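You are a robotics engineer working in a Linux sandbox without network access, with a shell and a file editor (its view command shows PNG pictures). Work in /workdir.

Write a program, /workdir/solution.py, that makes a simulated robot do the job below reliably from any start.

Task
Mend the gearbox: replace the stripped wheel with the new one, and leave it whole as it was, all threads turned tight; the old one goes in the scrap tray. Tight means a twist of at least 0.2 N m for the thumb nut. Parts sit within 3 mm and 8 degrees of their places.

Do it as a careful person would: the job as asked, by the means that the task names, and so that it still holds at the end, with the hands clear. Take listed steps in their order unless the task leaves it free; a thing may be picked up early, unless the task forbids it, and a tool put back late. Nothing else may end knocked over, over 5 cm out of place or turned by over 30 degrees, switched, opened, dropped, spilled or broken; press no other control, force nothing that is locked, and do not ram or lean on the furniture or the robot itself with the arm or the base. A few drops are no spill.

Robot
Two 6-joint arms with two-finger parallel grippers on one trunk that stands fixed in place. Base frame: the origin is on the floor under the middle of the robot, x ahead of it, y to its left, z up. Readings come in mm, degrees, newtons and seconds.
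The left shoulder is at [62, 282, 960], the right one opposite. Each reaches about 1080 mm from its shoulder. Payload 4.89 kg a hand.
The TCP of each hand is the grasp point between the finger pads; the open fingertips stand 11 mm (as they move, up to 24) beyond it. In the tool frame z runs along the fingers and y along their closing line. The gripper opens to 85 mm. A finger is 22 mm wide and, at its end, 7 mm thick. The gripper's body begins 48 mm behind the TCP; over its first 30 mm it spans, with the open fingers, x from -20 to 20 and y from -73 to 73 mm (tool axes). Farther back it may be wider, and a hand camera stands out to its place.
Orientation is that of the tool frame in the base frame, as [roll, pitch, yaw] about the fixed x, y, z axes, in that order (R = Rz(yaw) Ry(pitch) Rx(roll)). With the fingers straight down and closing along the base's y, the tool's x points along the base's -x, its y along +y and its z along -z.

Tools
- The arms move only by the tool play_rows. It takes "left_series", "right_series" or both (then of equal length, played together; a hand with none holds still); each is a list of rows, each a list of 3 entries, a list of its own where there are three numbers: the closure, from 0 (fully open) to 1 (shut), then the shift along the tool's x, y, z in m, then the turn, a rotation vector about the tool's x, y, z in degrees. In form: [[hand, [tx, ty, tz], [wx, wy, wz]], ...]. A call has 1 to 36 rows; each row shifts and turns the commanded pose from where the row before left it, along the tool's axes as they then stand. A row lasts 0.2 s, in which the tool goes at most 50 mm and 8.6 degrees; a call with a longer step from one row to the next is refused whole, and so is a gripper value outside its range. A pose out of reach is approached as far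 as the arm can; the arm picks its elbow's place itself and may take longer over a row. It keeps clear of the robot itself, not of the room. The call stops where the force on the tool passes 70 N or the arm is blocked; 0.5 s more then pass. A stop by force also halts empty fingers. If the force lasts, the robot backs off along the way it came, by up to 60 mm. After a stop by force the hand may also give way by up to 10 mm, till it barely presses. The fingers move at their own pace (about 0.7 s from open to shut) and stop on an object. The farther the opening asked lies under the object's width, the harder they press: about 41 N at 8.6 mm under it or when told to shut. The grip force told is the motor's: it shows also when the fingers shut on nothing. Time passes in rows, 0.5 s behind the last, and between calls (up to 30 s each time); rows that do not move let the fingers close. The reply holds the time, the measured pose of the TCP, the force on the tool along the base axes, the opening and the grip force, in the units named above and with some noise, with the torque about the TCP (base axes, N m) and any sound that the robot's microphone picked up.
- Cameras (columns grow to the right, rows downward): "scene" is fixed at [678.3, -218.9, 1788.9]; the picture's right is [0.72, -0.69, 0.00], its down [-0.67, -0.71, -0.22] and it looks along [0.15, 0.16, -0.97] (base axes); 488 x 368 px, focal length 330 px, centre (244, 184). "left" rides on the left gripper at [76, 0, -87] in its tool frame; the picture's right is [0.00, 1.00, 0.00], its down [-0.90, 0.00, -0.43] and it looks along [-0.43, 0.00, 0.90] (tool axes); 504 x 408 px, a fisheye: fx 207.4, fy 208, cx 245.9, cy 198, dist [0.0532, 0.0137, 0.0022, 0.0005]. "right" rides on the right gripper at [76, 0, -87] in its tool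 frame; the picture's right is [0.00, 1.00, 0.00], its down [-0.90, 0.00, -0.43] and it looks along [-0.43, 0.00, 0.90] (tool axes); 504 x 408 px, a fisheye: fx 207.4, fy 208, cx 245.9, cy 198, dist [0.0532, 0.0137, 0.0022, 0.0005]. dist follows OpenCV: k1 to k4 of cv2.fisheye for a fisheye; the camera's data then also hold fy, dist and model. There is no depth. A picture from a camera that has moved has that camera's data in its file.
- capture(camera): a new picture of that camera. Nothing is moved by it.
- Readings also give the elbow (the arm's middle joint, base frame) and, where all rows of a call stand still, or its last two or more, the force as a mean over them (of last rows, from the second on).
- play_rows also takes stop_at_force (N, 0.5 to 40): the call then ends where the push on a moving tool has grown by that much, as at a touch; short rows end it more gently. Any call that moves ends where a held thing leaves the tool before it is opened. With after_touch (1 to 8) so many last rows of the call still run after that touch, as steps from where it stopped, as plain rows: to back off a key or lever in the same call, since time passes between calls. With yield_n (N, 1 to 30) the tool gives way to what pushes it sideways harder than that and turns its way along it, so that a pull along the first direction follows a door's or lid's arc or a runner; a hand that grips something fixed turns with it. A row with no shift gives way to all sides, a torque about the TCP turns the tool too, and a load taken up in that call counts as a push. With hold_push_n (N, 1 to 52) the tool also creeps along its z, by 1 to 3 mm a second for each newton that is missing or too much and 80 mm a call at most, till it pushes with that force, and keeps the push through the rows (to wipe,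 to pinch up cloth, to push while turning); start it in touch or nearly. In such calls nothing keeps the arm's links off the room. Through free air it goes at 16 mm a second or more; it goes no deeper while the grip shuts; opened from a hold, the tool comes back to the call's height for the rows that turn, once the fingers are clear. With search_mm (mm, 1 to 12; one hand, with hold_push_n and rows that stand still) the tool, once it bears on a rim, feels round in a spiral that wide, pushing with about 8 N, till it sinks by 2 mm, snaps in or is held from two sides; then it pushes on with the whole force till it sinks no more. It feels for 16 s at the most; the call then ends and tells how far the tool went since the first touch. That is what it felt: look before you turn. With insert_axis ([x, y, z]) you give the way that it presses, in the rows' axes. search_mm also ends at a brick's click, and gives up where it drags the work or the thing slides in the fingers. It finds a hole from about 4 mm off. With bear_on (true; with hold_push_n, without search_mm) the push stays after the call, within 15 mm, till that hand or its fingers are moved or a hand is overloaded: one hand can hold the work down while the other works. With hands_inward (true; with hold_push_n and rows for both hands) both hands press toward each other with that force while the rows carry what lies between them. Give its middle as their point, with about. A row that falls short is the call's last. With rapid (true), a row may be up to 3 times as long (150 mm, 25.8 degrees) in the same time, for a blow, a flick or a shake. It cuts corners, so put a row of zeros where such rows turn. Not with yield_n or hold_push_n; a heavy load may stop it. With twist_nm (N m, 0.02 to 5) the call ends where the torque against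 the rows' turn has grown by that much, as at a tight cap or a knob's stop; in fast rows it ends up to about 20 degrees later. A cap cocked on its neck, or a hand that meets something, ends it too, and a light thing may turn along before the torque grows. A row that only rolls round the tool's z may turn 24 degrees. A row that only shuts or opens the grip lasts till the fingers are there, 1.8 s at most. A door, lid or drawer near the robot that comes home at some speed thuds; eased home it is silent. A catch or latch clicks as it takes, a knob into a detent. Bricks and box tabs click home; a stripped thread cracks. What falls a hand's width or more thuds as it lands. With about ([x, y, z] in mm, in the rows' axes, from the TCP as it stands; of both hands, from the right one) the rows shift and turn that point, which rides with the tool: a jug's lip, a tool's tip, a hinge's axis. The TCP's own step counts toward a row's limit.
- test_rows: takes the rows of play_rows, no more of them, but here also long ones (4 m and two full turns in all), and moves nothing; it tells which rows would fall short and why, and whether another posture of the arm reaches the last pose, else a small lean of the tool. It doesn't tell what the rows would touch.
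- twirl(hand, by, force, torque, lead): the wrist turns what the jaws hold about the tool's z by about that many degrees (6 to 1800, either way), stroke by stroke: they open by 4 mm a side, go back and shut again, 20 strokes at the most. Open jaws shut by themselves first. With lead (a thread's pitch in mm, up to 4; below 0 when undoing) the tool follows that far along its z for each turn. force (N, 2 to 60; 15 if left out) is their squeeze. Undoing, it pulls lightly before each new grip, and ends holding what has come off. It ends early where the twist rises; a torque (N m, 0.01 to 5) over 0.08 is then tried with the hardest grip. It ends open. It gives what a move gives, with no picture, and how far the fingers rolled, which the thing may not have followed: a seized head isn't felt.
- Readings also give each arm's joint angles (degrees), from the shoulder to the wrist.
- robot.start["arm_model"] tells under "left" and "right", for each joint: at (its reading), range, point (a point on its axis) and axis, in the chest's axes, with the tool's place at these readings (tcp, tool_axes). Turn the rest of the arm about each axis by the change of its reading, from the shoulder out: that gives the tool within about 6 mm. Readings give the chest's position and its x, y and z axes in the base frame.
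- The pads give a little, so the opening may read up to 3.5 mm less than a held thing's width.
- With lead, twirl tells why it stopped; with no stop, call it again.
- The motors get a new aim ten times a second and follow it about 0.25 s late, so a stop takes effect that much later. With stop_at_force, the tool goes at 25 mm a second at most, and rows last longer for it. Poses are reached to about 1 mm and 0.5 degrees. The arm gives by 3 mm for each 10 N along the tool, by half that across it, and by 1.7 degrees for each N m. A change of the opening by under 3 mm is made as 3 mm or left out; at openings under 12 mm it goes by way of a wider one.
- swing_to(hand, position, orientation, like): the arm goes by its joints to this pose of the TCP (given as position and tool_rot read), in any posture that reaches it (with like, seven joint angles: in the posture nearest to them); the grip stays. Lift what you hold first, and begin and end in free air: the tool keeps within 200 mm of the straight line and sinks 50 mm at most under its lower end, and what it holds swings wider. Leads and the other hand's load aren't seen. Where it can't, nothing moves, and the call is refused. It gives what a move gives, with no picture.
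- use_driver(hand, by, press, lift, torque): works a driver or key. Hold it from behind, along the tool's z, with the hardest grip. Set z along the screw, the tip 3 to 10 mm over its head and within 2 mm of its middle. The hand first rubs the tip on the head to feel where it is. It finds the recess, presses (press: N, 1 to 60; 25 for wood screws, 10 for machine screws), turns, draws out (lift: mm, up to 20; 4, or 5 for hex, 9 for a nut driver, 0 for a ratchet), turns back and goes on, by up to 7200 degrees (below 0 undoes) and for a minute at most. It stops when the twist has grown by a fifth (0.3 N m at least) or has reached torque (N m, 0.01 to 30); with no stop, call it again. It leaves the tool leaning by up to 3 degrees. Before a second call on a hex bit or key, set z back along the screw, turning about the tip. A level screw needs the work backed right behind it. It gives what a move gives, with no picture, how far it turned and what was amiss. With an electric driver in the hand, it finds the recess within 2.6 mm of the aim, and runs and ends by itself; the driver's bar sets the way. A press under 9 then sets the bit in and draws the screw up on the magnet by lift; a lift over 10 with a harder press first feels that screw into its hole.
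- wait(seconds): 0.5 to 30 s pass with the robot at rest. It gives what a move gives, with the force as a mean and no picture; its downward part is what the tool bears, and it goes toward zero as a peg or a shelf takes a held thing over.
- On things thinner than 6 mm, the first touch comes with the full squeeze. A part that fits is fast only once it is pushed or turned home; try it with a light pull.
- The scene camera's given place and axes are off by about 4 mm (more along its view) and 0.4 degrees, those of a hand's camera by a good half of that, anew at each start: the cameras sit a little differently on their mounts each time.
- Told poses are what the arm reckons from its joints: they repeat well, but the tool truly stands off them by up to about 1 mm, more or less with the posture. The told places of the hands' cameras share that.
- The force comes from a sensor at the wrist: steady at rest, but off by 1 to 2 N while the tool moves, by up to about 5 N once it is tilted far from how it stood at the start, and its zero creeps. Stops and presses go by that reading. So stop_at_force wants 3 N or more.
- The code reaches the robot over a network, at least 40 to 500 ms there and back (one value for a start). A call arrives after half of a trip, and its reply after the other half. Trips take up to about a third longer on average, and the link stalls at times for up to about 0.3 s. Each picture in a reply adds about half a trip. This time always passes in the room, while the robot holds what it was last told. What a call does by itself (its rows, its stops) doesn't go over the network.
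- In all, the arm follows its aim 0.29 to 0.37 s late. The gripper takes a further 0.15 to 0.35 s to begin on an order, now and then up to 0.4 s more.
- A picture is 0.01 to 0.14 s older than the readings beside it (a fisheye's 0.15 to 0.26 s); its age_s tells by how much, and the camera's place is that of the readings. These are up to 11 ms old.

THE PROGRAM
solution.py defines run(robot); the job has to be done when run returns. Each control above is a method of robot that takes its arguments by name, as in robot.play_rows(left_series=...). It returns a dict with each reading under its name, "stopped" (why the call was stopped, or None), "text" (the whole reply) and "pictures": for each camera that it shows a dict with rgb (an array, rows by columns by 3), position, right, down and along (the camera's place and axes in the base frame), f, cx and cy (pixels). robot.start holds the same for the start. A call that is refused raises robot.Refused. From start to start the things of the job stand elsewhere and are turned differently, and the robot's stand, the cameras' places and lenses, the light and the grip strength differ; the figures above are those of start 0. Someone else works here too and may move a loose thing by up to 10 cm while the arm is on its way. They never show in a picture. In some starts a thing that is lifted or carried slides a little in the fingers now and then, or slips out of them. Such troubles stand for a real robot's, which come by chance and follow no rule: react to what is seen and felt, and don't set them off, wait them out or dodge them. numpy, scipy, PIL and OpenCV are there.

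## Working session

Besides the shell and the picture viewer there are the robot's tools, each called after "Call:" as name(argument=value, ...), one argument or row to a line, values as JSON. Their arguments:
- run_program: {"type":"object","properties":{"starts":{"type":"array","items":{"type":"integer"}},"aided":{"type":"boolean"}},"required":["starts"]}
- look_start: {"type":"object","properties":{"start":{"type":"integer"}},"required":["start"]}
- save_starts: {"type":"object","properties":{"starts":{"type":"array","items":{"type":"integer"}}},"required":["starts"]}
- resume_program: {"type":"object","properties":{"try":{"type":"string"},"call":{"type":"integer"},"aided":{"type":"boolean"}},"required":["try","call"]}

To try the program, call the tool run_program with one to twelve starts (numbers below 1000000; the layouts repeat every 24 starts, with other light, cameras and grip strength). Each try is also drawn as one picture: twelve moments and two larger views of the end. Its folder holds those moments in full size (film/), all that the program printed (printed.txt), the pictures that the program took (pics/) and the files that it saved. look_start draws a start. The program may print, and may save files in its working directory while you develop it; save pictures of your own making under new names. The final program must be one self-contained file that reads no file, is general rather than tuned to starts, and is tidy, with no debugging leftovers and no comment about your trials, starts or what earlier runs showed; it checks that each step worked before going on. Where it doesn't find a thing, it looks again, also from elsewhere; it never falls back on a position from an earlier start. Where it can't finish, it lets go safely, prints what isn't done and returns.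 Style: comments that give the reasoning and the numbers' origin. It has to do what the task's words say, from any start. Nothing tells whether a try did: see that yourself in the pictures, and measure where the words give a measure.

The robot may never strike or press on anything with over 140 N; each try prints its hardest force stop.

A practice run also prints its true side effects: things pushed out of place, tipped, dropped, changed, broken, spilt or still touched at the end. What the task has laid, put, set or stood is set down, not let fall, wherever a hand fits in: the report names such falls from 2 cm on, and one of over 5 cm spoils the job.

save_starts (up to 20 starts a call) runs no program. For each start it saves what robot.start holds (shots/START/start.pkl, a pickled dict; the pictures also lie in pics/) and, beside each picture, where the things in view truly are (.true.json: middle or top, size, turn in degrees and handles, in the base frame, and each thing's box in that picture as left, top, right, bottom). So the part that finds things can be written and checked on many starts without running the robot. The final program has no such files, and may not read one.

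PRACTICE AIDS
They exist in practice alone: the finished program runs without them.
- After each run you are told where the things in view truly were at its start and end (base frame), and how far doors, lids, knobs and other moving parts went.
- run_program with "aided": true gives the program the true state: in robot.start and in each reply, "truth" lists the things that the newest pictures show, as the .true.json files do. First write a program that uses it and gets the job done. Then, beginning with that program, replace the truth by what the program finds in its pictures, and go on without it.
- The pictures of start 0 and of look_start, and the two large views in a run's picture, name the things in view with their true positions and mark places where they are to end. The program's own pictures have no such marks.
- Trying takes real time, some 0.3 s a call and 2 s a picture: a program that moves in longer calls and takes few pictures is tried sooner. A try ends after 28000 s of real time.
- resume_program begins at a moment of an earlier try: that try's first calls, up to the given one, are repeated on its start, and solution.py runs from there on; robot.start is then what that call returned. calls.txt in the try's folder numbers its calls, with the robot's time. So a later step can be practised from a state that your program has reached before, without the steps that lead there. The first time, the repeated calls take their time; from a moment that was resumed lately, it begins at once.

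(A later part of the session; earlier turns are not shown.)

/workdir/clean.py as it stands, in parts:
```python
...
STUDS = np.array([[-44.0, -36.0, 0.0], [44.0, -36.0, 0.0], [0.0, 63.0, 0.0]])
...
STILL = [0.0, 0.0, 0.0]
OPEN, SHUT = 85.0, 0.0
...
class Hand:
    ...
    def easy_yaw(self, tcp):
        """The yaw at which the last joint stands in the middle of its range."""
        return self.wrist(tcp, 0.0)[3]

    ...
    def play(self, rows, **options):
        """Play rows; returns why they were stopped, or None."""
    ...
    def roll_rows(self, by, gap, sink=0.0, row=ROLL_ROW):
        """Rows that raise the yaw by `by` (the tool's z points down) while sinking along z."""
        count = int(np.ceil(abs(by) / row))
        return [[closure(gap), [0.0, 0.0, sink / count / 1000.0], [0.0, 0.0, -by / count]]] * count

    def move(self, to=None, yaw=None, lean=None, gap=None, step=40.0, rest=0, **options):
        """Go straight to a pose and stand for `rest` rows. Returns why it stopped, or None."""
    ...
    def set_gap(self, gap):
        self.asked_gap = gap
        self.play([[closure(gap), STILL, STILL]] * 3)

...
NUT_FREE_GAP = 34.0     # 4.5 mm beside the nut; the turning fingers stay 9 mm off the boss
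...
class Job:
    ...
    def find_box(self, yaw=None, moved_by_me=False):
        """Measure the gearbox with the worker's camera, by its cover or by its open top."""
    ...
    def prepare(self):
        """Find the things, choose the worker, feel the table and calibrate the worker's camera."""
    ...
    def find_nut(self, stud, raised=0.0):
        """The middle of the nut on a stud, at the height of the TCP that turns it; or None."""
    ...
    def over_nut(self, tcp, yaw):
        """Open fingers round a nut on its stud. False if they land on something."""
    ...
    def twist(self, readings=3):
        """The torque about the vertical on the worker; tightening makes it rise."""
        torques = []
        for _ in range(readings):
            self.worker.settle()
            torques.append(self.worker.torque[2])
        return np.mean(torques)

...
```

```bash
cd /workdir && cat src/e_job.py
```

```text
# ---------------------------------------------------------------------------------------------
# The job
# ---------------------------------------------------------------------------------------------

# Over the table: a held part's underside when carried, 8 mm clear of the gearbox's top, and
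# the TCP of an empty hand, whose tips then clear it by 13 mm or more.
CARRY, ROAM = BOX_TOP + 8.0, BOX_TOP + 38.0
NUT_FREE_GAP = 34.0     # 4.5 mm beside the nut; the turning fingers stay 9 mm off the boss
NUT_SPIN_GAP = 19.0     # squeezes with about 20 N, ample for a free-running nut
THREAD = 6.3            # a nut set on its stud stands this far over its seat
STROKE = 325.0          # nearly the whole range of the last joint
TIGHT = 0.2             # asked by the task
TIGHTEN_TO = 0.38       # leaves room for the torque reading's noise of 0.03 N m
STEADY_PUSH = 20.0      # the housing alone turns at 0.19 N m; under this push at over 0.6


class Job:
    def __init__(self, robot):
        self.robot = robot
        self.hands = [Hand(robot, "left"), Hand(robot, "right")]
        self.worker, self.helper = self.hands
        self.table = TABLE
        self.bare = np.zeros(GRID.shape[:2], bool)      # cells last seen as bare table
        self.box = None             # pose of the housing
        self.home = None            # where the housing is to be left
        self.covered = True
        self.lying = {}             # name -> pose of the things on the table
        self.kinds = {}             # name -> kind of those things

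    # ----- looking -----

    def other(self, hand):
        return self.hands[hand is self.hands[0]]

    def rest(self, hand):
        """Out of the way, at a height from which its camera overlooks its half of the table."""
        to = np.array([700.0, hand.sign * 290.0, self.table + 300.0])
        if apart(hand.at, to) > 20.0 or abs(hand.at[2] - to[2]) > 20.0:
            hand.travel(to, 0.0, 20.0, self.table + ROAM, gap=None if hand.load else OPEN, rest=2)

    def picture(self, hand):
        """A new view from a hand, which also brings the map of bare table up to date."""
        view = hand.view(self.table)
        if hand.load:
            middle = place(hand.held_pose(), hand.load.middle + [0.0, 0.0, hand.load.face])
            view.hidden.append((middle, 1.3 * hand.load.radius))
        colours, seen = from_above(view, self.table)
        self.bare[seen] = is_table(colours)[seen]
        return view

    def survey(self, again=0):
        """Views of the whole table: from both hands, from elsewhere each time, and the scene's."""
        views = []
        for hand in sorted(self.hands, key=lambda h: h.at[2]):
            self.rest(hand)
        for hand in self.hands:
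            if again:
                shift = np.array([[60.0, -hand.sign * 150.0, -40.0], [0.0, hand.sign * 120.0, 40.0]])
                hand.go(hand.at + shift[again % 2 - 1], 0.0, 30.0 - 20.0 * (again % 2), rest=2)
            views.append(self.picture(hand))
            self.rest(hand)
        views.append(View(self.robot.capture(camera="scene")["pictures"]["scene"], self.table))
        # A tall thing hides the table behind it from one camera only, so pool the views.
        votes = np.zeros(self.bare.shape)
        for view in views:
            colours, seen = from_above(view, self.table)
            votes += seen * np.where(is_table(colours), 1.0, -0.9)
        self.bare = votes > 0
        return views

    def look_pose(self, hand, point, ahead, height, yaw=None):
        """A pose in reach with the point `height` past the TCP and `ahead` toward the camera,
        where the fingers hide none of it; upright and near the present yaw if that can be."""
        easy = hand.easy_yaw(point)
        yaw = hand.yaw if yaw is None else yaw
        yaws = sorted([yaw, *(easy + np.arange(-150.0, 151.0, 15.0))], key=lambda y: abs(y - yaw))
        for lean in (0.0, 15.0, 30.0, 45.0) if not hand.load else (round(hand.lean / 5.0) * 5.0,):
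            for yaw in yaws:
                tcp = point - attitude(yaw, lean) @ [ahead, 0.0, height]
                tcp[2] = max(tcp[2], self.floor(hand))
                if hand.reaches(tcp, yaw, lean, FULL_STRETCH):
                    return tcp, yaw, lean
        return None

    def floor(self, hand):
        """The lowest height at which the TCP may travel."""
        return self.table + (CARRY + hand.load.depth if hand.load else ROAM)

    def look(self, hand, kind, guess, span=8.0, yaw_span=10.0, yaw=None, height=0.0):
        """Go over a thing and measure its pose. Returns the pose or None, and the view."""
        point = place(guess, kind.middle + [0.0, 0.0, kind.face])
        ahead = 45.0 + (0.0 if not hand.load else 10.0 + hand.load.radius)
        where = self.look_pose(hand, point, ahead, 50.0 + height, yaw)
        if where is None:
            return None, None
        self.make_way(hand)
        # A picture is up to 0.26 s old, so the arm stands for two rows first.
        hand.travel(*where, self.floor(hand), gap=None if hand.load else OPEN, rest=2)
        view = self.picture(hand)
        pose, agreement = fit(view, kind, guess, span, yaw_span)
        if agreement < kind.agreement:
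            # It may have been moved a little and still be in this picture.
            for _, xy in sorted(blobs(view, kind, guess[2]), key=lambda b: apart(b[1], point))[:2]:
                if apart(xy, point) < 130.0 and not self.taken(xy, kind, guess):
                    pose, agreement = fit(view, kind, self.pose_at(kind, xy, guess[2]), 10.0, 180.0)
                    if agreement >= kind.agreement:
                        break
        if agreement < kind.agreement:
            return None, view
        if apart(place(pose, kind.middle), point) > 20.0:       # seen at a slant: look squarely
            return self.look(hand, kind, pose, 6.0, 6.0, yaw, height)
        return pose, view

    def make_way(self, hand):
        self.rest(self.other(hand))

    @staticmethod
    def pose_at(kind, xy, z):
        return np.append(at_height(xy, z) - kind.middle, 0.0)

    def taken(self, xy, kind, but):
        """Is this the place of another known thing than the one last seen at `but`?"""
        things = [(place(pose, self.kinds[name].middle), self.kinds[name].radius)
                  for name, pose in self.lying.items() if but is None or apart(pose, but) > 1.0]
        if self.box is not None and kind is not HOUSING and (kind is not COVER or not self.covered):
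            things.append((place(self.box, BOX_MIDDLE), 60.0))
        return any(apart(xy, middle) < radius for middle, radius in things)

    def nearer(self, point):
        return min(self.hands, key=lambda hand: apart(point, hand.base))

    def search(self, kind, z, last=None, hand=None):
        """Find a thing anywhere on the table: spot it from afar, then make sure from close by."""
        for again in range(3):
            spots = sorted((b for view in self.survey(again) for b in blobs(view, kind, z)),
                           key=lambda b: -b[0])
            tried = []
            for _, xy in spots:
                if self.taken(xy, kind, last) or any(apart(xy, t) < 25.0 for t in tried) or len(tried) > 3:
                    continue
                tried.append(xy)
                guess = self.pose_at(kind, xy, z)
                for looker in ([hand] if hand else []) + [self.nearer(xy)]:
                    pose, view = self.look(looker, kind, guess, 14.0, 180.0, height=kind.stand_off)
                    if pose is not None:
                        return pose
                    if view is not None:
                        break
        raise Unfinished(f"the {kind.name} is nowhere to be seen")

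    def find(self, name, hand, yaw=None):
        """Measure a thing on the table with this hand's camera, searching if it is gone."""
        kind = self.kinds[name]
        pose = None
        if name in self.lying:
            pose = self.look(hand, kind, self.lying[name], 10.0, 180.0, yaw, kind.stand_off)[0]
        if pose is None:
            pose = self.search(kind, self.table, self.lying.get(name), hand)
        self.lying[name] = pose
        return pose

    def find_box(self, yaw=None, moved_by_me=False):
        """Measure the gearbox with the worker's camera, by its cover or by its open top."""
        kind, up = (COVER, HOUSING_TOP) if self.covered else (HOUSING, 0.0)
        lift = np.array([0.0, 0.0, up, 0.0])
        pose, view = self.look(self.worker, kind, self.box + lift, 8.0, 15.0, yaw)
        if pose is None:
            found = self.search(kind, self.table + up, hand=self.worker)
            pose, view = self.look(self.worker, kind, found, yaw=yaw)
            if pose is None:
                raise Unfinished("the worker's camera does not make out the gearbox")
        pose = pose - lift
        pose[3] = self.box[3] + wrap(pose[3] - self.box[3])
        if apart(pose, self.box) > 15.0 and not moved_by_me:
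            self.home = self.home + pose - self.box     # someone else wants it there now
        self.box = pose
        return view

    # ----- getting ready -----

    def prepare(self):
        """Find the things, choose the worker, feel the table and calibrate the worker's camera."""
        self.kinds = {"new wheel": NEW_WHEEL, "tray": TRAY}
        views = self.survey()
        for name, kind in self.kinds.items():
            spots = [b for view in views for b in blobs(view, kind, self.table)]
            if spots:
                self.lying[name] = self.pose_at(kind, max(spots, key=lambda b: b[0])[1], self.table)
        spots = [b for view in views for b in blobs(view, COVER, self.table + HOUSING_TOP)]
        cover = None
        if spots:
            xy = max(spots, key=lambda b: b[0])[1]
            guess = self.pose_at(COVER, xy, self.table + HOUSING_TOP)
            cover = self.look(self.nearer(xy), COVER, guess, 14.0, 180.0, height=30.0)[0]
        if cover is None:
            cover = self.search(COVER, self.table + HOUSING_TOP)
        self.box = cover - [0.0, 0.0, HOUSING_TOP, 0.0]
        self.home = self.box.copy()
        self.worker = min(self.hands, key=lambda hand: self.box_stretch(hand, self.box))
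        self.helper = self.other(self.worker)
        self.feel_table()
        self.find_box()
        self.bring_box_into_reach()
        self.calibrate()

    def box_stretch(self, hand, box):
        """The most that the arm has to stretch for a nut carried over its stud."""
        return max(hand.stretch(stud + [0.0, 0.0, CARRY + NUT.depth]) for stud in place(box, STUDS))

    def feel_table(self):
        hand = self.worker
        for _ in range(3):
            spot = self.free_spot([hand], 45.0)
            self.make_way(hand)
            hand.travel(at_height(spot, self.table + ROAM), None, 0.0, self.floor(hand), gap=NUT.width)
            hand.feel_to(self.table + 40.0, step=5.0)
            touched = hand.feel_to(self.table + 10.0)
            height = hand.at[2] - tip_length(hand.gap)
            hand.go(at_height(hand.at, self.table + ROAM))
            if touched and abs(height - self.table) < 12.0:     # else it met a thing, or nothing
                for pose in (self.box, self.home, *self.lying.values()):
                    pose[2] = height
                self.table = height
                return
            self.survey()
        raise Unfinished("the table was not felt where it is seen")

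    def calibrate(self):
        """The camera sits some 2 mm off its told place, twice what the fits allow."""
        hand = self.worker
        for _ in range(3):
            easy = hand.easy_yaw(self.box[:3])
            views, poses = [], []
            for yaw, height in ((135.0, 0.0), (45.0, 0.0), (0.0, 90.0), (-45.0, 0.0), (-135.0, 0.0)):
                guess = self.box + [0.0, 0.0, HOUSING_TOP, 0.0]
                pose, view = self.look(hand, COVER, guess, yaw=easy + yaw, height=height)
                if pose is not None:
                    views.append(view)
                    poses.append(pose + [0.0, 0.0, 0.0, guess[3] - pose[3] + wrap(pose[3] - guess[3])])
            if len(views) >= 4 and np.ptp(poses, axis=0)[:2].max() < 15.0:
                mount, pose, miss = fit_mount(views, COVER, poses)
                if miss < 0.4:
                    hand.mount, self.box = mount, pose - [0.0, 0.0, HOUSING_TOP, 0.0]
                    return
            self.find_box()
        raise Unfinished("the hand camera could not be calibrated")

    def bring_box_into_reach(self):
        """A nut can only be turned by an upright hand; draw the box nearer if one is too far."""
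        if self.box_stretch(self.worker, self.box) < WORK_STRETCH + 3.0:
            return
        inward = bearing(self.worker.base - self.box[:3])
        for distance, swerve in itertools.product(np.arange(10.0, 170.0, 5.0), (0, 25, -25, 50, -50)):
            box = self.box + np.append(distance * heading(inward + swerve), 0.0)
            if self.box_stretch(self.worker, box) < WORK_STRETCH - 3.0 and self.room_for_box(box):
                return self.slide_box(box)
        raise Unfinished("there is no room for the gearbox within reach")

    def room_for_box(self, box):
        return all(apart(place(box, part), place(pose, self.kinds[name].middle))
                   > radius + 1.25 * self.kinds[name].radius
                   for name, pose in self.lying.items() for part, radius in ((BOX_MIDDLE, 80.0), (EYE, 22.0)))

    def slide_box(self, to):
        """Slide the gearbox on the table: shut, by its boss between the nuts; open, by two studs' width."""
        hand = self.worker
        boss = self.box + [0.0, 0.0, HOUSING_TOP, 0.0]
        yaw, lean = self.grasp_attitude(hand, COVER, [boss, to + boss - self.box], self.box[3] + 90.0)
        if yaw is None:
            raise Unfinished("the gearbox is out of reach")
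        self.grasp(hand, COVER, boss, yaw, lean)
        yaw += to[3] - self.box[3]
        # It slides at about 3 N; four times that means that something is in its way.
        hand.move(at_height(hand.tcp_for(to, yaw, lean), hand.aim_at[2]), yaw, step=4.0, stop_at_force=12.0)
        self.box = np.append(at_height(hand.held_pose(), self.table), hand.held_pose()[3])
        hand.release(COVER.width + 14.0)
        self.find_box(moved_by_me=True)

    # ----- picking and laying down -----

    def free_spot(self, hands, room, near=None):
        """The nearest place with `room` of bare table all round that these hands reach upright."""
        bare = ndimage.binary_closing(self.bare, iterations=1)      # single cells are grain
        things = [(place(pose, self.kinds[name].middle), 1.25 * self.kinds[name].radius)
                  for name, pose in self.lying.items()]
        for box in (self.box, self.home):
            things += [(place(box, BOX_MIDDLE), 80.0), (place(box, EYE), 22.0)]
        for middle, radius in things:
            bare &= np.linalg.norm(GRID - middle[:2], axis=-1) > radius
< truncated lines 290-452 >
...f kind.symmetry else 0.0)

        for _ in range(6):
            try:
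                self.bring_box_into_reach()
                self.fetch(name, pick_yaw)
                taken = self.measure_held(hand)
                if taken is not None:
                    hand.hold(kind, taken)
                self.lift(hand)
                yaw = hand.yaw + (wrap(self.box[3] - hand.held_pose()[3], kind.symmetry) if kind.symmetry else 0.0)
                view = self.find_box(yaw)
                now = self.measure_held(hand, view)
                if now is not None and apart(now, hand.held_pose()) < 1.0:
                    yaw += wrap(self.box[3] - (now[3] - hand.yaw) - yaw, kind.symmetry) if kind.symmetry else 0.0
                    if self.seat(local, blocked_above, yaw, push):
                        pose = hand.held_pose()
                        hand.release(NUT_FREE_GAP if kind is NUT else kind.width + 14.0)
                        return pose
                # It has slid in the fingers or does not go in: take it afresh.
                self.park(name, hand)
            except Slipped:
                self.recover(name)
        raise Unfinished(f"the {kind.name} does not go into its place")

    def recover(self, name):
        """After a slip or an empty grasp: open the hands; the next look finds the part."""
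        for hand in self.hands:
            if hand.load:
                self.kinds[name] = hand.load
                self.lying[name] = np.append(at_height(hand.held_pose(), self.table), hand.held_pose()[3])
                hand.load = None
                hand.go(at_height(hand.at, max(hand.at[2], self.table + ROAM)))

    def remove(self, name, kind, up):
        """Take the part that lies `up` over the table on the wheel's axis out of the gearbox."""
        hand = self.worker
        for _ in range(3):
            self.find_box()
            self.bring_box_into_reach()
            pose = self.box + [0.0, 0.0, up, 0.0]
            yaw, _ = self.grasp_attitude(hand, kind, [pose], self.box[3] if kind is COVER else None)
            try:
                self.grasp(hand, kind, pose, yaw)
            except Slipped:
                continue
            self.kinds[name] = kind
            self.lift(hand)
            return
        raise Unfinished(f"the {kind.name} cannot be gripped")

    # ----- nuts -----

    def plan_steadying(self, stud, sweep):
        """Ways for the helper to press on the cover while the worker turns a nut by `sweep`.

        Returns (helper's TCP, yaw, lean, worker's first yaw), the roomiest first.
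        """
        worker, helper = self.worker, self.helper
        nut = place(self.box, stud + [0.0, 0.0, COVER_TOP + NUT.depth])
        easy = worker.easy_yaw(nut)
        firsts = [easy + a - sweep / 2 for a in np.arange(-120.0, 121.0, 30.0) if abs(a) + abs(sweep) / 2 < ROLL_LIMIT]
        swept = np.array([np.vstack([worker.balls(nut, first + s * sweep, 0.0, NUT_FREE_GAP)
                                     for s in (0.0, 0.25, 0.5, 0.75, 1.0)]) for first in firsts])
        # The boss and the nuts, as the balls round them, and points 10 mm inside the cover's edge.
        raised = np.array([np.append(place(self.box, s + [0.0, 0.0, 44.0]), r)
                           for s, r in ((np.zeros(3), 23.0), *((s, 14.0) for s in STUDS))])
        rim = rectangle(BOX_HALF - 10.0, COVER_TOP, BRIGHT, BOX_MIDDLE, corner=4.0, step=12.0)[:, :3]
        plans = []
        for point in place(self.box, rim):
            lever = apart(point, nut)
            natural = helper.easy_yaw(point)
            for swerve, lean in itertools.product(np.arange(-90.0, 91.0, 15.0), (20.0, 30.0)):
                yaw = natural + swerve
                tcp = point - attitude(yaw, lean) @ [11.0, 0.0, tip_length(SHUT)]    # the tips' low edge
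                if lever < 55.0 or not helper.reaches(tcp + [0.0, 0.0, 25.0], yaw, lean):
                    continue
                balls = helper.balls(tcp, yaw, lean, SHUT)
                if clearance(balls, raised) < 3.0:
                    continue
                room = [clearance(balls, s) for s in swept]
                score = min(max(room), 45.0) + 0.1 * lever - 0.05 * abs(swerve)
                plans.append((score, max(room), tcp, yaw, lean, firsts[int(np.argmax(room))]))
        return [plan[2:] for plan in sorted(plans, key=lambda plan: -plan[0]) if plan[1] > 10.0]

    def steady(self, tcp, yaw, lean):
        """Press the cover down with the helper's shut fingertips. False if it cannot get there."""
        hand = self.helper
        over = tcp + [0.0, 0.0, 22.0]
        back = over - 90.0 * attitude(yaw, lean)[:, 2] - 40.0 * heading(yaw)
        hand.move(back, yaw, lean, SHUT)
        if np.linalg.norm(hand.at - back) < 4.0:
            hand.move(over, yaw, lean, step=25.0)
        if np.linalg.norm(hand.at - over) < 4.0:
            hand.settle()
            free = hand.force[2]
            if hand.feel_to(tcp[2] - 6.0) and abs(hand.at[2] - tcp[2]) < 5.0:
                for _ in range(4):
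                    missing = STEADY_PUSH - (hand.force[2] - free)
                    if missing < 4.0:
                        return True
                    # The arm gives by 0.3 mm a newton along the tool and by half that across;
                    # moving so makes the push vertical, and the housing does not slide away.
                    give = hand.axes @ (np.array([0.15, 0.15, 0.3]) * (hand.axes.T @ [0.0, 0.0, -missing]))
                    hand.move(hand.aim_at + give, step=2.0, rest=3)
        self.unsteady()
        return False

    def unsteady(self):
        hand = self.helper
        if hand.at[2] < self.table + ROAM + 60.0:
            hand.move(hand.at + [0.0, 0.0, 22.0], step=8.0)
            hand.move(hand.at - 90.0 * hand.axes[:, 2] - 40.0 * heading(hand.yaw))
        self.rest(hand)

    def find_nut(self, stud, raised=0.0):
        """The middle of the nut on a stud, at the height of the TCP that turns it; or None."""
        view = self.find_box()
        if self.box_stretch(self.worker, self.box) > WORK_STRETCH + 3.0:
            self.bring_box_into_reach()
            view = self.find_box()
        guess = np.append(place(self.box, stud + [0.0, 0.0, COVER_TOP + raised]), 0.0)
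        pose, agreement = fit(view, NUT, guess, 2.0)
        if agreement < 0.5:
            pose = self.look(self.worker, NUT, guess, 2.0)[0]
        if pose is None or apart(pose, guess) > 3.0:
            return None
        return (pose[:3] + guess[:3]) / 2 + [0.0, 0.0, NUT.depth]

    def over_nut(self, tcp, yaw):
        """Open fingers round a nut on its stud. False if they land on something."""
        hand = self.worker
        hand.travel(tcp + [0.0, 0.0, 20.0], yaw, 0.0, self.floor(hand), gap=NUT_FREE_GAP + 3.0)
        if hand.feel_to(tcp[2] + 2.0, step=4.0):
            return False
        hand.align(tcp, yaw)
        return True

    def grip_steadied_nut(self, stud, sweep):
        """Get the worker's hardest grip on a seated nut, with the helper pressing on the cover.

        Returns the worker's TCP and the torque reading's zero.
        """
        hand = self.worker
        for attempt in range(5):
            tcp = self.find_nut(stud)
            plans = self.plan_steadying(stud, sweep) if tcp is not None else []
            if not plans:
                continue
            *helping, yaw = plans[min(4 * attempt, len(plans) - 1)]
            if not self.over_nut(tcp, yaw) or not self.steady(*helping):
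                continue
            zero = self.twist()
            hand.set_gap(SHUT)
            if abs(hand.gap - NUT.width) < 3.0:
                return tcp, zero
            hand.set_gap(NUT_FREE_GAP)
            self.unsteady()
        raise Unfinished("a nut cannot be gripped with the housing held")

    def twist(self, readings=3):
        """The torque about the vertical on the worker; tightening makes it rise."""
        torques = []
        for _ in range(readings):
            self.worker.settle()
            torques.append(self.worker.torque[2])
        return np.mean(torques)

    def stroke(self, tcp, by, row=ROLL_ROW, press=0.0, **options):
        """One stroke on a nut: wind the open hand back, grip, and turn it along its thread.

        Returns how far it turned and whether it was stopped.
        """
        hand = self.worker
        first = hand.easy_yaw(tcp) - np.sign(by) * STROKE / 2
        hand.asked_gap = NUT_FREE_GAP
        hand.play([[closure(NUT_FREE_GAP), STILL, STILL]] + hand.roll_rows(first - hand.yaw + 1e-3, NUT_FREE_GAP))
        hand.move(tcp, first, rest=2)
        self.free_force = hand.force[2]
        hand.asked_gap = NUT_SPIN_GAP
        rows = [[closure(NUT_SPIN_GAP), STILL, STILL], [closure(NUT_SPIN_GAP), [0.0, 0.0, press / 1000.0], STILL]]
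        stopped = hand.play(rows + hand.roll_rows(by, NUT_SPIN_GAP, -PITCH * by / 360.0, row), **options)
        if abs(hand.gap - NUT.width) > 3.0:
            raise Slipped(NUT.name)
        return abs(hand.yaw - first), stopped is not None

    def undo_nut(self, name, stud):
        hand = self.worker
        # The twist is gone 15 degrees after the start; 45 leaves the nut running free.
        tcp, _ = self.grip_steadied_nut(stud, 45.0)
        hand.play(hand.roll_rows(45.0, SHUT, row=5.0))
        hand.set_gap(NUT_FREE_GAP)
        self.unsteady()
        turns = 45.0 / 360.0
        while turns < THREAD / PITCH + 5.0:
            turned, _ = self.stroke(tcp + [0.0, 0.0, min(turns * PITCH, THREAD)], STROKE)
            turns += turned / 360.0
            if turns < THREAD / PITCH - 1.0:
                continue
            # Pull by 1.8 mm: a nut still on its thread holds the arm back with about 5 N.
            hand.move(hand.aim_at + [0.0, 0.0, 1.8], rest=3)
            if self.free_force - hand.force[2] < 1.8:
                hand.set_gap(SHUT)
                low = hand.at[2]
                if not hand.feel_to(low + 10.0):
                    hand.hold(NUT, np.append(hand.at - [0.0, 0.0, NUT.depth], 0.0))
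                    return self.park(name, hand)
                hand.move(at_height(hand.aim_at, low))
            hand.move(hand.aim_at - [0.0, 0.0, 1.8])
        raise Unfinished("a nut does not come off its stud")

    def run_down_nut(self, name, stud):
        """Set a nut on its stud and spin it down until it bears on the cover."""
        hand = self.worker
        pose = self.install(name, stud + [0.0, 0.0, COVER_TOP + THREAD], STUD_TOP - COVER_TOP - THREAD, 8.0)
        seated = at_height(pose, self.table + COVER_TOP + NUT.depth)
        turns, stops = 0.0, 0
        while turns < THREAD / PITCH + 4.0 and stops < 4:
            near = turns > THREAD / PITCH - 1.5
            tcp = seated + [0.0, 0.0, max(THREAD - turns * PITCH, 1.0)]
            # 0.08 N m is well under what turns the housing; near the end go slower, as the stop comes late.
            turned, stopped = self.stroke(tcp, -STROKE, 12.0 if near else ROLL_ROW, press=0.8, twist_nm=0.08)
            turns += turned / 360.0
            stops += stopped
            if stopped and turns > THREAD / PITCH - 0.7:
                hand.set_gap(NUT_FREE_GAP)
                return
        hand.set_gap(NUT_FREE_GAP)
        raise Unfinished("a nut does not run down its stud")

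    def tighten_nut(self, stud):
        hand = self.worker
        sweep = -80.0
        _, zero = self.grip_steadied_nut(stud, sweep)
        first, twist = hand.yaw, 0.0
        for _ in range(30):
            if hand.yaw < first + sweep + 8.0:
                hand.set_gap(NUT_FREE_GAP)
                hand.move(yaw=first)
                hand.set_gap(SHUT)
            # The twist grows by about 0.01 N m a degree.
            by = np.clip((TIGHTEN_TO - twist) / 0.015, 4.0, min(16.0, hand.yaw - first - sweep))
            hand.play(hand.roll_rows(-by, SHUT, row=4.0) + [[closure(SHUT), STILL, STILL]])
            twist = hand.torque[2] - zero
            if twist > TIGHTEN_TO - 0.03:
                twist = self.twist() - zero
                if twist > TIGHTEN_TO - 0.03:
                    break
        hand.set_gap(NUT_FREE_GAP)
        self.unsteady()
        if twist < TIGHT + 0.05:
            raise Unfinished(f"a nut takes only {twist:.2f} N m")
        print(f"nut tightened to {twist:.2f} N m")

    # ----- the steps -----

    def take_off(self, name, kind, up):
        try:
            self.remove(name, kind, up)
            self.covered = False
            self.park(name, self.worker)
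        except Slipped:
            self.recover(name)
            raise Unfinished("slipped")

    def scrap_old_wheel(self):
        name, hand = "old wheel", self.worker
        self.remove(name, OLD_WHEEL, WHEEL_SEAT)
        tray = self.lying["tray"]
        if self.grasp_attitude(hand, OLD_WHEEL, [tray])[1] != 0.0:
            self.park(name, hand, self.hands)
            hand = self.helper
            pose = self.find(name, hand)
            self.grasp(hand, OLD_WHEEL, pose, *self.grasp_attitude(hand, OLD_WHEEL, [pose, tray]))
            del self.lying[name]
            self.lift(hand)
        tray = self.find("tray", hand)
        if self.set_down(hand, tray[:3] + [0.0, 0.0, TRAY_FLOOR]) is None:
            raise Unfinished("tray")

    def put_box_back(self):
        self.find_box()
        if apart(self.box, self.home) > 12.0 or abs(self.box[3] - self.home[3]) > 10.0:
            self.slide_box(self.home)

    def steps(self):
        nuts = list(zip(("nut 1", "nut 2", "nut 3"), STUDS))
        yield "find the gearbox", self.prepare
        for name, stud in nuts:
            yield f"undo {name}", lambda: self.undo_nut(name, stud)
        yield "take off the cover", lambda: self.take_off("cover", COVER, HOUSING_TOP)
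        yield "take off the bush", lambda: self.take_off("bush", BUSH, WHEEL_SEAT + WHEEL_FACE)
        yield "put the stripped wheel in the tray", self.scrap_old_wheel
        yield "put in the new wheel", lambda: self.install("new wheel", [0.0, 0.0, WHEEL_SEAT], 24.0, 15.0)
        yield "put on the bush", lambda: self.install("bush", [0.0, 0.0, WHEEL_SEAT + WHEEL_FACE], 23.4)
        yield "put on the cover", self.put_on_cover
        for name, stud in nuts:
            yield f"run down {name}", lambda: self.run_down_nut(name, stud)
        for name, stud in nuts:
            yield f"tighten {name}", lambda: self.tighten_nut(stud)
        yield "leave the gearbox where it stood", self.put_box_back

    def put_on_cover(self):
        self.install("cover", [0.0, 0.0, HOUSING_TOP], STUD_TOP - HOUSING_TOP)
        self.covered = True


def clearance(balls, others):
    distances = np.linalg.norm(balls[:, None, :3] - others[:, :3], axis=-1)
    return (distances - balls[:, 3:] - others[:, 3]).min()


def run(robot):
    job = Job(robot)
    for title, step in job.steps():
        print("STEP", title)
        step()
    for hand in job.hands:
        job.rest(hand)
```

```bash
cd /workdir && cat src/z_dev.py; cat dv.py; cat vt.py
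```

```text
# ===== development wrapper =====
import functools as _ft, traceback as _tb
np.set_printoptions(precision=2, suppress=True, linewidth=200)
_G={'t':0,'truth':[],'n':0}
_NAMES={'cover':'gear cover','housing':'gear housing','bush':'bronze bush'}
def _truth(kind,pose):
    c=place(pose,kind.middle); t=[x for x in _G['truth'] if x['name']==_NAMES.get(kind.name,kind.name) and 'centre' in x]
    if not t: return ''
    t=min(t,key=lambda x:apart(x['centre'],c))
    return 'err %s dz %.1f yaw %.1f tilt %s'%(c[:2]-t['centre'][:2],pose[2]-t['foot_top_z'][0],wrap(pose[3]-t['yaw'],kind.symmetry) if kind.symmetry else 0,t['tilt'])
class _Robot:
    def __init__(s,r): s.r=r; s.start=r.start; s.Refused=r.Refused
    def __getattr__(s,name):
        f=getattr(s.r,name)
        def g(**kw):
            r=f(**kw); _G['t']=r.get('time',_G['t']); _G['n']+=1
            if name=='capture': _G['truth']=r.get('truth',[])
            extra=[l for l in r['text'].split('\n') if not l.startswith(('time','chest','left','right','truth')) and l.strip()]
            extra=[l for l in extra if 'changed by as much' not in l and 'grew by the amount' not in l and not l.startswith('pictures')]
            if extra: print('   !%.0f #%d %s'%(_G['t'],_G['n'],name),' | '.join(extra)[:300])
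            return r
        return g
_fit=fit
def fit(view,kind,guess,span=5.0,yaw_span=5.0):
    p,q=_fit(view,kind,guess,span,yaw_span); print('   fit%.0f #%d'%(_G['t'],_G['n']),kind.name,p,'q%.2f'%q,_truth(kind,p)); return p,q
_fm=fit_mount
def fit_mount(*a):
    r=_fm(*a); print('   mount',*r); return r
def _log(cls,name,show):
    f=getattr(cls,name)
    @_ft.wraps(f)
    def g(self,*a,**k):
        try: r=f(self,*a,**k)
        except Exception as e:
            print('  %s%.0f raised %r'%(name,_G['t'],e)); raise
        print('  %s %.0f #%d'%(name,_G['t'],_G['n']),show(self,a,k,r)); return r
    setattr(cls,name,g)
_h=lambda h:'%s %s y%.1f l%.1f F%s T%.2f gap%.1f'%(h.side[0],h.at,h.yaw,h.lean,h.force,h.torque[2],h.gap)
_log(Hand,'feel_to',lambda s,a,k,r:'to %.1f %s %s %s'%(a[0],k or '',r,_h(s)))
_log(Hand,'align',lambda s,a,k,r:'%s err %s %.1f'%(s.side[0],s.at-a[0],s.yaw-a[1]))
_log(Job,'stroke',lambda s,a,k,r:'%.0f %s e%s %s'%(*r,s.worker.at-a[0],_h(s.worker)))
_log(Job,'twist',lambda s,a,k,r:'%.3f %s'%(r,_h(s.worker)))
_log(Job,'steady',lambda s,a,k,r:'%s %s %s'%(r,a,_h(s.helper)))
_log(Job,'grasp',lambda s,a,k,r:'%s %s grip %s'%(a[1].name,_h(a[0]),a[0].grip[0]))
_log(Job,'seat',lambda s,a,k,r:'%s'%r)
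_log(Job,'park',lambda s,a,k,r:'%s %s'%(a[0],s.lying.get(a[0])))
_log(Job,'survey',lambda s,a,k,r:'')
_log(Job,'prepare',lambda s,a,k,r:'worker %s table %.1f %s'%(s.worker.side,s.table,s.lying))
_log(Job,'slide_box',lambda s,a,k,r:'%s -> %s'%(a[0],s.box))
_run=run
def run(robot):
    try: _run(_Robot(robot))
    except Exception: print('CRASH',_G['t'],_G['n'],_tb.format_exc()[-900:])
    print('\n'*3+'.'*2500)
import numpy as np, cv2, json, types
from scipy.spatial.transform import Rotation
ns={}
exec(''.join(open('/workdir/src/'+f).read() for f in ('a_head.py','b_shapes.py','c_vision.py')),globals())
CAMT=np.array([[0,1,0],[-.9023,0,-.4311],[-.4311,0,.9023]]).T
def loadpic(f):
    d=json.load(open(f[:-4]+'.json')); d['rgb']=cv2.imread(f)[:,:,::-1].copy(); return d
def view(f,gap=85,mount=np.zeros(6),table=740):
    d=loadpic(f) if isinstance(f,str) else f
    if 'dist' not in d: return View(d,table)
    A=np.array([d['right'],d['down'],d['along']]).T@CAMT.T
    h=types.SimpleNamespace(at=np.array(d['position'])-A@[76,0,-87],axes=A,gap=gap,mount=mount)
    return View(d,table,h)
def draw(v,kind=None,pose=None,sc=3,half=None,mask=False):
    im=v.lens['rgb'][:,:,::-1].copy()
    if mask:
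        p=np.dstack([GRID,np.full(GRID.shape[:2],740.)]); u,w=v.project(p); s=v.sees(p)
        im[w[s].astype(int),u[s].astype(int),1]=255
    if kind is None: return im
    e,r,n=edge_marks(v,kind.edges,pose,1.2); m=misses(v,e,r,pose)
    u,w=v.project(place(pose,kind.edges[:,:3])); cu,cw=u.mean(),w.mean(); half=half or max(np.ptp(u),np.ptp(w))*.65+5
    k=200/half; M=np.array([[k,0,200-k*cu],[0,k,200-k*cw]])
    im=cv2.warpAffine(im,M,(400,400),flags=cv2.INTER_CUBIC)
    for a,b in zip(u,w): cv2.circle(im,(int(k*a+M[0,2]+.5),int(k*b+M[1,2]+.5)),1,(255,0,255),-1)
    u,w=v.project(place(pose,e[:,:3]))
    for a,b,c in zip(u,w,m): cv2.circle(im,(int(k*a+M[0,2]+.5),int(k*b+M[1,2]+.5)),1,(0,255,0) if abs(c)<.9 else (0,0,255),-1)
    return im
def sheet(ims,f,cols=4):
    ims=[cv2.resize(i,ims[0].shape[1::-1]) for i in ims]
    while len(ims)%cols: ims.append(ims[0]*0)
    cv2.imwrite(f,np.vstack([np.hstack(ims[i:i+cols]) for i in range(0,len(ims),cols)]))
np.set_printoptions(precision=2,suppress=True,linewidth=160)
import numpy as np, cv2, json
def load(f):
    d=json.load(open(f[:-4]+'.json'))
    for k in('position','right','down','along'): d[k]=np.array(d[k])
    d['rgb']=cv2.imread(f)[:,:,::-1].copy(); return d
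def proj(c,P):
    q=(P-c['position'])@np.array([c['right'],c['down'],c['along']]).T
    if 'dist' in c:
        r=np.hypot(q[...,0],q[...,1])+1e-9; t=np.arctan2(r,q[...,2]); k=c['dist']; t2=t*t
        s=t*(1+t2*(k[0]+t2*(k[1]+t2*(k[2]+t2*k[3]))))/r
        return np.stack([c['cx']+c['f']*s*q[...,0],c['cy']+c['fy']*s*q[...,1]],-1)
    return np.stack([c['cx']+c['f']*q[...,0]/q[...,2],c['cy']+c['f']*q[...,1]/q[...,2]],-1)
def rect(c,xy,yaw,z,half,res,grid=10):
    n=int(2*half/res); g=(np.arange(n)-(n-1)/2)*res
    X,Y=np.meshgrid(g,-g); a=np.radians(yaw)
    P=np.stack([xy[0]+X*np.cos(a)-Y*np.sin(a),xy[1]+X*np.sin(a)+Y*np.cos(a),X*0+z],-1)
    uv=proj(c,P).astype(np.float32)
    im=cv2.remap(c['rgb'],uv[...,0],uv[...,1],cv2.INTER_CUBIC)[:,:,::-1].copy()
    if grid:
        for x in np.arange(-(half//grid)*grid,half+1,grid):
            for y in np.arange(-(half//grid)*grid,half+1,grid):
                cv2.circle(im,(int(round(x/res+(n-1)/2)),int(round(y/res+(n-1)/2))),3 if x==y==0 else 1,(0,255,0),-1)
    return im
```

```bash
cd /workdir && sed -n 283,460p src/e_job.py
```

```text
        bare = ndimage.binary_closing(self.bare, iterations=1)      # single cells are grain
        things = [(place(pose, self.kinds[name].middle), 1.25 * self.kinds[name].radius)
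                  for name, pose in self.lying.items()]
        for box in (self.box, self.home):
            things += [(place(box, BOX_MIDDLE), 80.0), (place(box, EYE), 22.0)]
        for middle, radius in things:
            bare &= np.linalg.norm(GRID - middle[:2], axis=-1) > radius
        clear = ndimage.distance_transform_edt(np.pad(bare, 1))[1:-1, 1:-1] * CELL
        near = place(self.box, BOX_MIDDLE) if near is None else near
        spots = GRID[::2, ::2][clear[::2, ::2] > room]
        for xy in spots[np.argsort(np.linalg.norm(spots - near[:2], axis=1))]:
            # The margin on the reach lets the hand look at the thing and set it down off its middle.
            if all(hand.stretch(at_height(xy, self.table + 115.0)) < WORK_STRETCH - 25.0 for hand in hands):
                return at_height(xy, self.table)
        return None

    @staticmethod
    def grasp_point(kind, pose, yaw, lean):
        """The pads' last 16 mm do the holding, so lean about their middle, 16.5 mm past the TCP."""
        pads = pose[:3] + [0.0, 0.0, kind.depth - 16.5 + 6.0 * np.sin(np.radians(abs(lean)))]
        return pads - 16.5 * attitude(yaw, lean)[:, 2]

    def grasp_attitude(self, hand, kind, poses, across=None):
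        """The least lean, and a yaw, with which the hand reaches a part at all of these poses.

        `across` asks for that yaw or its opposite.
        """
        far = max(poses, key=lambda pose: apart(pose, hand.base))
        easy = hand.easy_yaw(far[:3])
        for lean in (0.0, 10.0, 20.0, 30.0, 40.0):
            yaw = easy if across is None or lean else easy + wrap(across - easy, 180.0)
            points = [self.grasp_point(kind, pose, yaw, lean) for pose in poses]
            if all(hand.reaches(at_height(p, self.table + CARRY + kind.depth), yaw, lean, WORK_STRETCH + 4.0)
                   for p in points):
                return yaw, lean
        return None, None

    def grasp(self, hand, kind, pose, yaw, lean=0.0):
        """Shut the fingers on a part. Raises Slipped if they do not find it there."""
        tcp = self.grasp_point(kind, pose, yaw, lean)
        slack = 14.0 if hand.mount.any() else 22.0      # more for a camera that is not calibrated
        self.make_way(hand)
        hand.travel(tcp + [0.0, 0.0, 24.0], yaw, lean, self.floor(hand), gap=kind.width + slack)
        blocked = hand.feel_to(tcp[2] + 4.0, step=5.0)
        if not blocked:
            hand.align(tcp + [0.0, 0.0, 3.0], yaw)
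            hand.feel_to(tcp[2])
            hand.set_gap(SHUT)
        if blocked or abs(hand.gap - kind.width) > 3.5:
            hand.release(kind.width + slack)
            raise Slipped(kind.name)
        # Shutting has centred the part between the pads.
        across = hand.axes[:, 1]
        hand.hold(kind, pose + np.append(across * ((hand.at - pose[:3]) @ across), 0.0))

    def lift(self, hand):
        """Draw the held part straight up; parts weigh 2.2 N at most, so 9 N means it is caught."""
        free = self.floor(hand)
        if hand.feel_to(min(hand.at[2] + 30.0, free), force=9.0, step=3.0):
            if hand.feel_to(free, force=9.0, yield_n=1.5):
                raise Unfinished(f"the {hand.load.name} is stuck")

    def set_down(self, hand, point, yaw=None):
        """Lower the held part until what lies at that height bears it, and let go.

        Returns the part's pose, or None if it met something else first.
        """
        kind, lean = hand.load, round(hand.lean / 5.0) * 5.0
        yaw = hand.yaw if yaw is None else yaw
        tcp = hand.tcp_for(point, yaw, lean)
        hand.travel(at_height(tcp, self.floor(hand)), yaw, lean, self.floor(hand))
        force = 6.0 if kind is COVER else 4.0       # the table first takes over the cover's 2.2 N
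        touched = hand.feel_to(tcp[2] + 6.0, force, step=5.0) or hand.feel_to(tcp[2] - 6.0, force)
        if not touched or hand.at[2] > tcp[2] + 12.0:
            return None
        pose = np.append(at_height(hand.held_pose(), point[2]), hand.held_pose()[3])
        hand.release(kind.width + 14.0)
        hand.go(at_height(hand.aim_at, self.table + ROAM), step=20.0)
        return pose

    def park(self, name, hand, hands=None, near=None):
        """Lay the held part on bare table."""
        kind = self.kinds[name] = hand.load
        self.lying.pop(name, None)
        # The cover's corners reach 80 mm from its middle; beside the small parts the
        # gripper's links need 55 mm.
        room = 95.0 if kind is COVER else 60.0
        for attempt in range(4):
            spot = self.free_spot(hands or [hand], room, near)
            if spot is not None:
                pose = self.set_down(hand, spot - turn(hand.held_pose()[3]) @ kind.middle)
                if pose is not None:
                    self.lying[name] = pose
                    return
            self.survey(attempt)
        raise Unfinished(f"there is no free place for the {kind.name}")

    def fetch(self, name, yaw=None):
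        """Take a part from the table with the worker upright, after drawing it near if need be.

        `yaw` gives the hand's yaw from the part's pose.
        """
        kind, hand = self.kinds[name], self.worker
        for _ in range(3):
            last = self.lying.get(name)
            looker = hand if last is None or self.grasp_attitude(hand, kind, [last])[1] == 0.0 else self.nearer(last)
            pose = self.find(name, looker)
            if self.grasp_attitude(hand, kind, [pose])[1] != 0.0:
                self.ferry(name, self.nearer(pose), hand)
            elif looker is hand:
                self.grasp(hand, kind, pose, yaw(pose) if yaw else hand.easy_yaw(pose[:3]))
                del self.lying[name]
                return
        raise Unfinished(f"the {kind.name} does not come within reach")

    def ferry(self, name, hand, for_hand):
        """Carry a part, leaning as far as needed, to where another hand can take it upright."""
        kind, pose = self.kinds[name], self.lying[name]
        yaw, lean = self.grasp_attitude(hand, kind, [pose])
        if yaw is None:
            raise Unfinished(f"the {kind.name} is out of reach")
        self.grasp(hand, kind, pose, yaw, lean)
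        self.lift(hand)
        self.park(name, hand, [hand, for_hand], pose)

    def measure_held(self, hand, view=None):
        """Where the held part shows in the hand's picture, if it hangs as deep as it was taken."""
        view = view or hand.view(self.table)
        view.hidden.clear()
        pose, agreement = fit(view, hand.load, hand.held_pose(), 2.5, 3.0)
        return pose if agreement > 0.35 else None

    # ----- fitting parts together -----

    def seat(self, local, blocked_above, yaw, push):
        """Lower the held part into its place in the gearbox.

        local: that place in the gearbox's frame; blocked_above: how far over it the part stands
        when it has missed and bears on a rim. The chamfers take about 1 mm of error, so after
        a miss the neighbouring places are tried 1.3 mm apart.
        """
        hand = self.worker
        tcp = hand.tcp_for(place(self.box, local), yaw)
        hand.travel(tcp + [0.0, 0.0, blocked_above + 5.0], yaw, 0.0, self.floor(hand), step=15.0)
        shifts = [np.zeros(3)] + [r * heading(a) for r, step in ((1.3, 60), (2.5, 30)) for a in range(0, 360, step)]
        for shift in shifts:
            hand.align(tcp + shift + [0.0, 0.0, blocked_above + 2.5], yaw)
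            if not hand.feel_to(tcp[2] - 5.0, force=6.0):
                return False
            for _ in range(3):
                if not 1.3 < hand.at[2] - tcp[2] < blocked_above - 2.0:
                    break
                # It is on a chamfer: push harder, and let that steer the hand.
                hand.feel_to(tcp[2] - 4.0, force=push, step=1.0, yield_n=1.0)
            if abs(hand.at[2] - tcp[2]) <= 1.3:
                return True
            hand.move(at_height(hand.aim_at, tcp[2] + blocked_above + 2.5), step=5.0)
        return False

    def install(self, name, local, blocked_above, push=12.0):
        """Take a part from the table and seat it in the gearbox."""
        kind, hand = self.kinds[name], self.worker

        def pick_yaw(pose):
            """The cover is gripped along its length, where its weight cannot tip it; the wheel
            so that the turn to its place is shared between the two ends of the way."""
            easy = hand.easy_yaw(pose[:3])
            if kind is COVER:
                return easy + wrap(pose[3] + wrap(self.box[3] - pose[3]) / 2 - easy, 180.0) - wrap(self.box[3] - pose[3]) / 2
            return easy - (wrap(self.box[3] - pose[3], 180.0) / 2 if kind.symmetry else 0.0)

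        for _ in range(6):
            try:
                self.bring_box_into_reach()
                self.fetch(name, pick_yaw)
                taken = self.measure_held(hand)
                if taken is not None:
                    hand.hold(kind, taken)
```

View /workdir/start0/pics/000_scene.png

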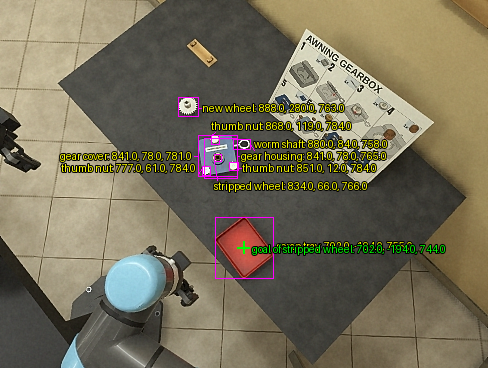

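```bash
cd /workdir && cat > build.sh <<'E'
#!/bin/bash
cd /workdir; cat src/[a-y]_*.py > clean.py
if [ "$1" = final ]; then cp clean.py solution.py; else cat clean.py $1 src/z_dev.py > solution.py; fi; python3 -m py_compile solution.py
E
cat > exp.py <<'E'

def run(robot):
    job=Job(robot); job.prepare()
    hand=job.worker
    for k,push,top in ((0,25.,0.6),(1,15.,0.6),(2,25.,1.5)):
        tcp=job.find_nut(STUDS[k]); yaw=hand.easy_yaw(tcp)+60
        job.over_nut(tcp,yaw); z=job.twist(); f0=hand.force[2]
        hand.set_gap(SHUT); job.twist(1)
        for _ in range(3):
            miss=push-(hand.force[2]-f0)
            if miss<3: break
            hand.move(hand.aim_at-[0,0,0.3*miss],step=2.,rest=3); print('push',hand.at,hand.force,hand.torque)
        for i in range(16):
            hand.play(hand.roll_rows(-8.,SHUT,row=4.)+[[1.,STILL,STILL]]*2)
            print('turn %.1f T %.3f'%(hand.yaw-yaw,hand.torque[2]-z),hand.at,hand.force)
            if hand.torque[2]-z>top: break
        job.twist()
        hand.move(hand.aim_at+[0,0,0.3*(hand.force[2]-f0)],step=2.,rest=3); job.twist(1)
        hand.set_gap(NUT_FREE_GAP)
    job.find_box()
E
./build.sh exp.py
```

```text
(no output)
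```

Call:
run_program(
  starts=[0],
  aided=true,
)

```text
start 0: the program ran to its end; ended at 233 s after 165 calls; force stops 0; side effects: none; picture: runs/010_start0/film.png
truly, at the start (base frame, mm): gear housing middle [841.0, 78.0, 765.0], turned -33.0 degrees; worm shaft middle [880.0, 84.0, 758.0], turned -33.0 degrees; new wheel middle [888.0, 280.0, 763.0], turned -167.0 degrees; gear cover middle [841.0, 78.0, 781.0], turned -33.0 degrees; thumb nut middle [777.0, 61.0, 784.0], turned -33.0 degrees; thumb nut middle [851.0, 12.0, 784.0], turned -33.0 degrees; thumb nut middle [868.0, 119.0, 784.0], turned -33.0 degrees; stripped wheel middle [834.0, 66.0, 766.0], turned -33.0 degrees; scrap tray top [702.0, -194.0, 744.0], turned -96.0 degrees; scrap tray middle [702.0, -194.0, 755.0], turned -96.0 degrees
truly, at the end (base frame, mm): gear housing middle [831.0, 59.0, 765.0], turned -102.0 degrees; worm shaft middle [851.0, 25.0, 758.0], turned -102.0 degrees; new wheel middle [888.0, 280.0, 763.0], turned -167.0 degrees; bronze bush middle [818.0, 62.0, 777.0], turned -102.0 degrees; gear cover middle [831.0, 59.0, 781.0], turned -102.0 degrees; thumb nut middle [791.0, 112.0, 784.0], turned -118.0 degrees; thumb nut middle [774.0, 26.0, 784.0], turned -122.0 degrees; thumb nut middle [879.0, 49.0, 784.0], turned -117.0 degrees; stripped wheel middle [818.0, 62.0, 766.0], turned -102.0 degrees; scrap tray top [702.0, -194.0, 744.0], turned -96.0 degrees; scrap tray middle [702.0, -194.0, 755.0], turned -96.0 degrees; leaflet middle [1191.0, -104.0, 873.0], turned -85.0 degrees
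................................................................................................................................................................................................................................................................................................................................................................................................................................................................................................................................................................................................................................................................................................................................................................................................................................................................................................................................................................................................................................................................................................................................................................................................................................................................................................................................................................................................................................................................................................................................................................................................................................................................................................................................................................................................................................................................................................................................................................................................................................................................................................................................................................................................................................................................................................................................................................................................................................................................................................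...................................................................................................
```

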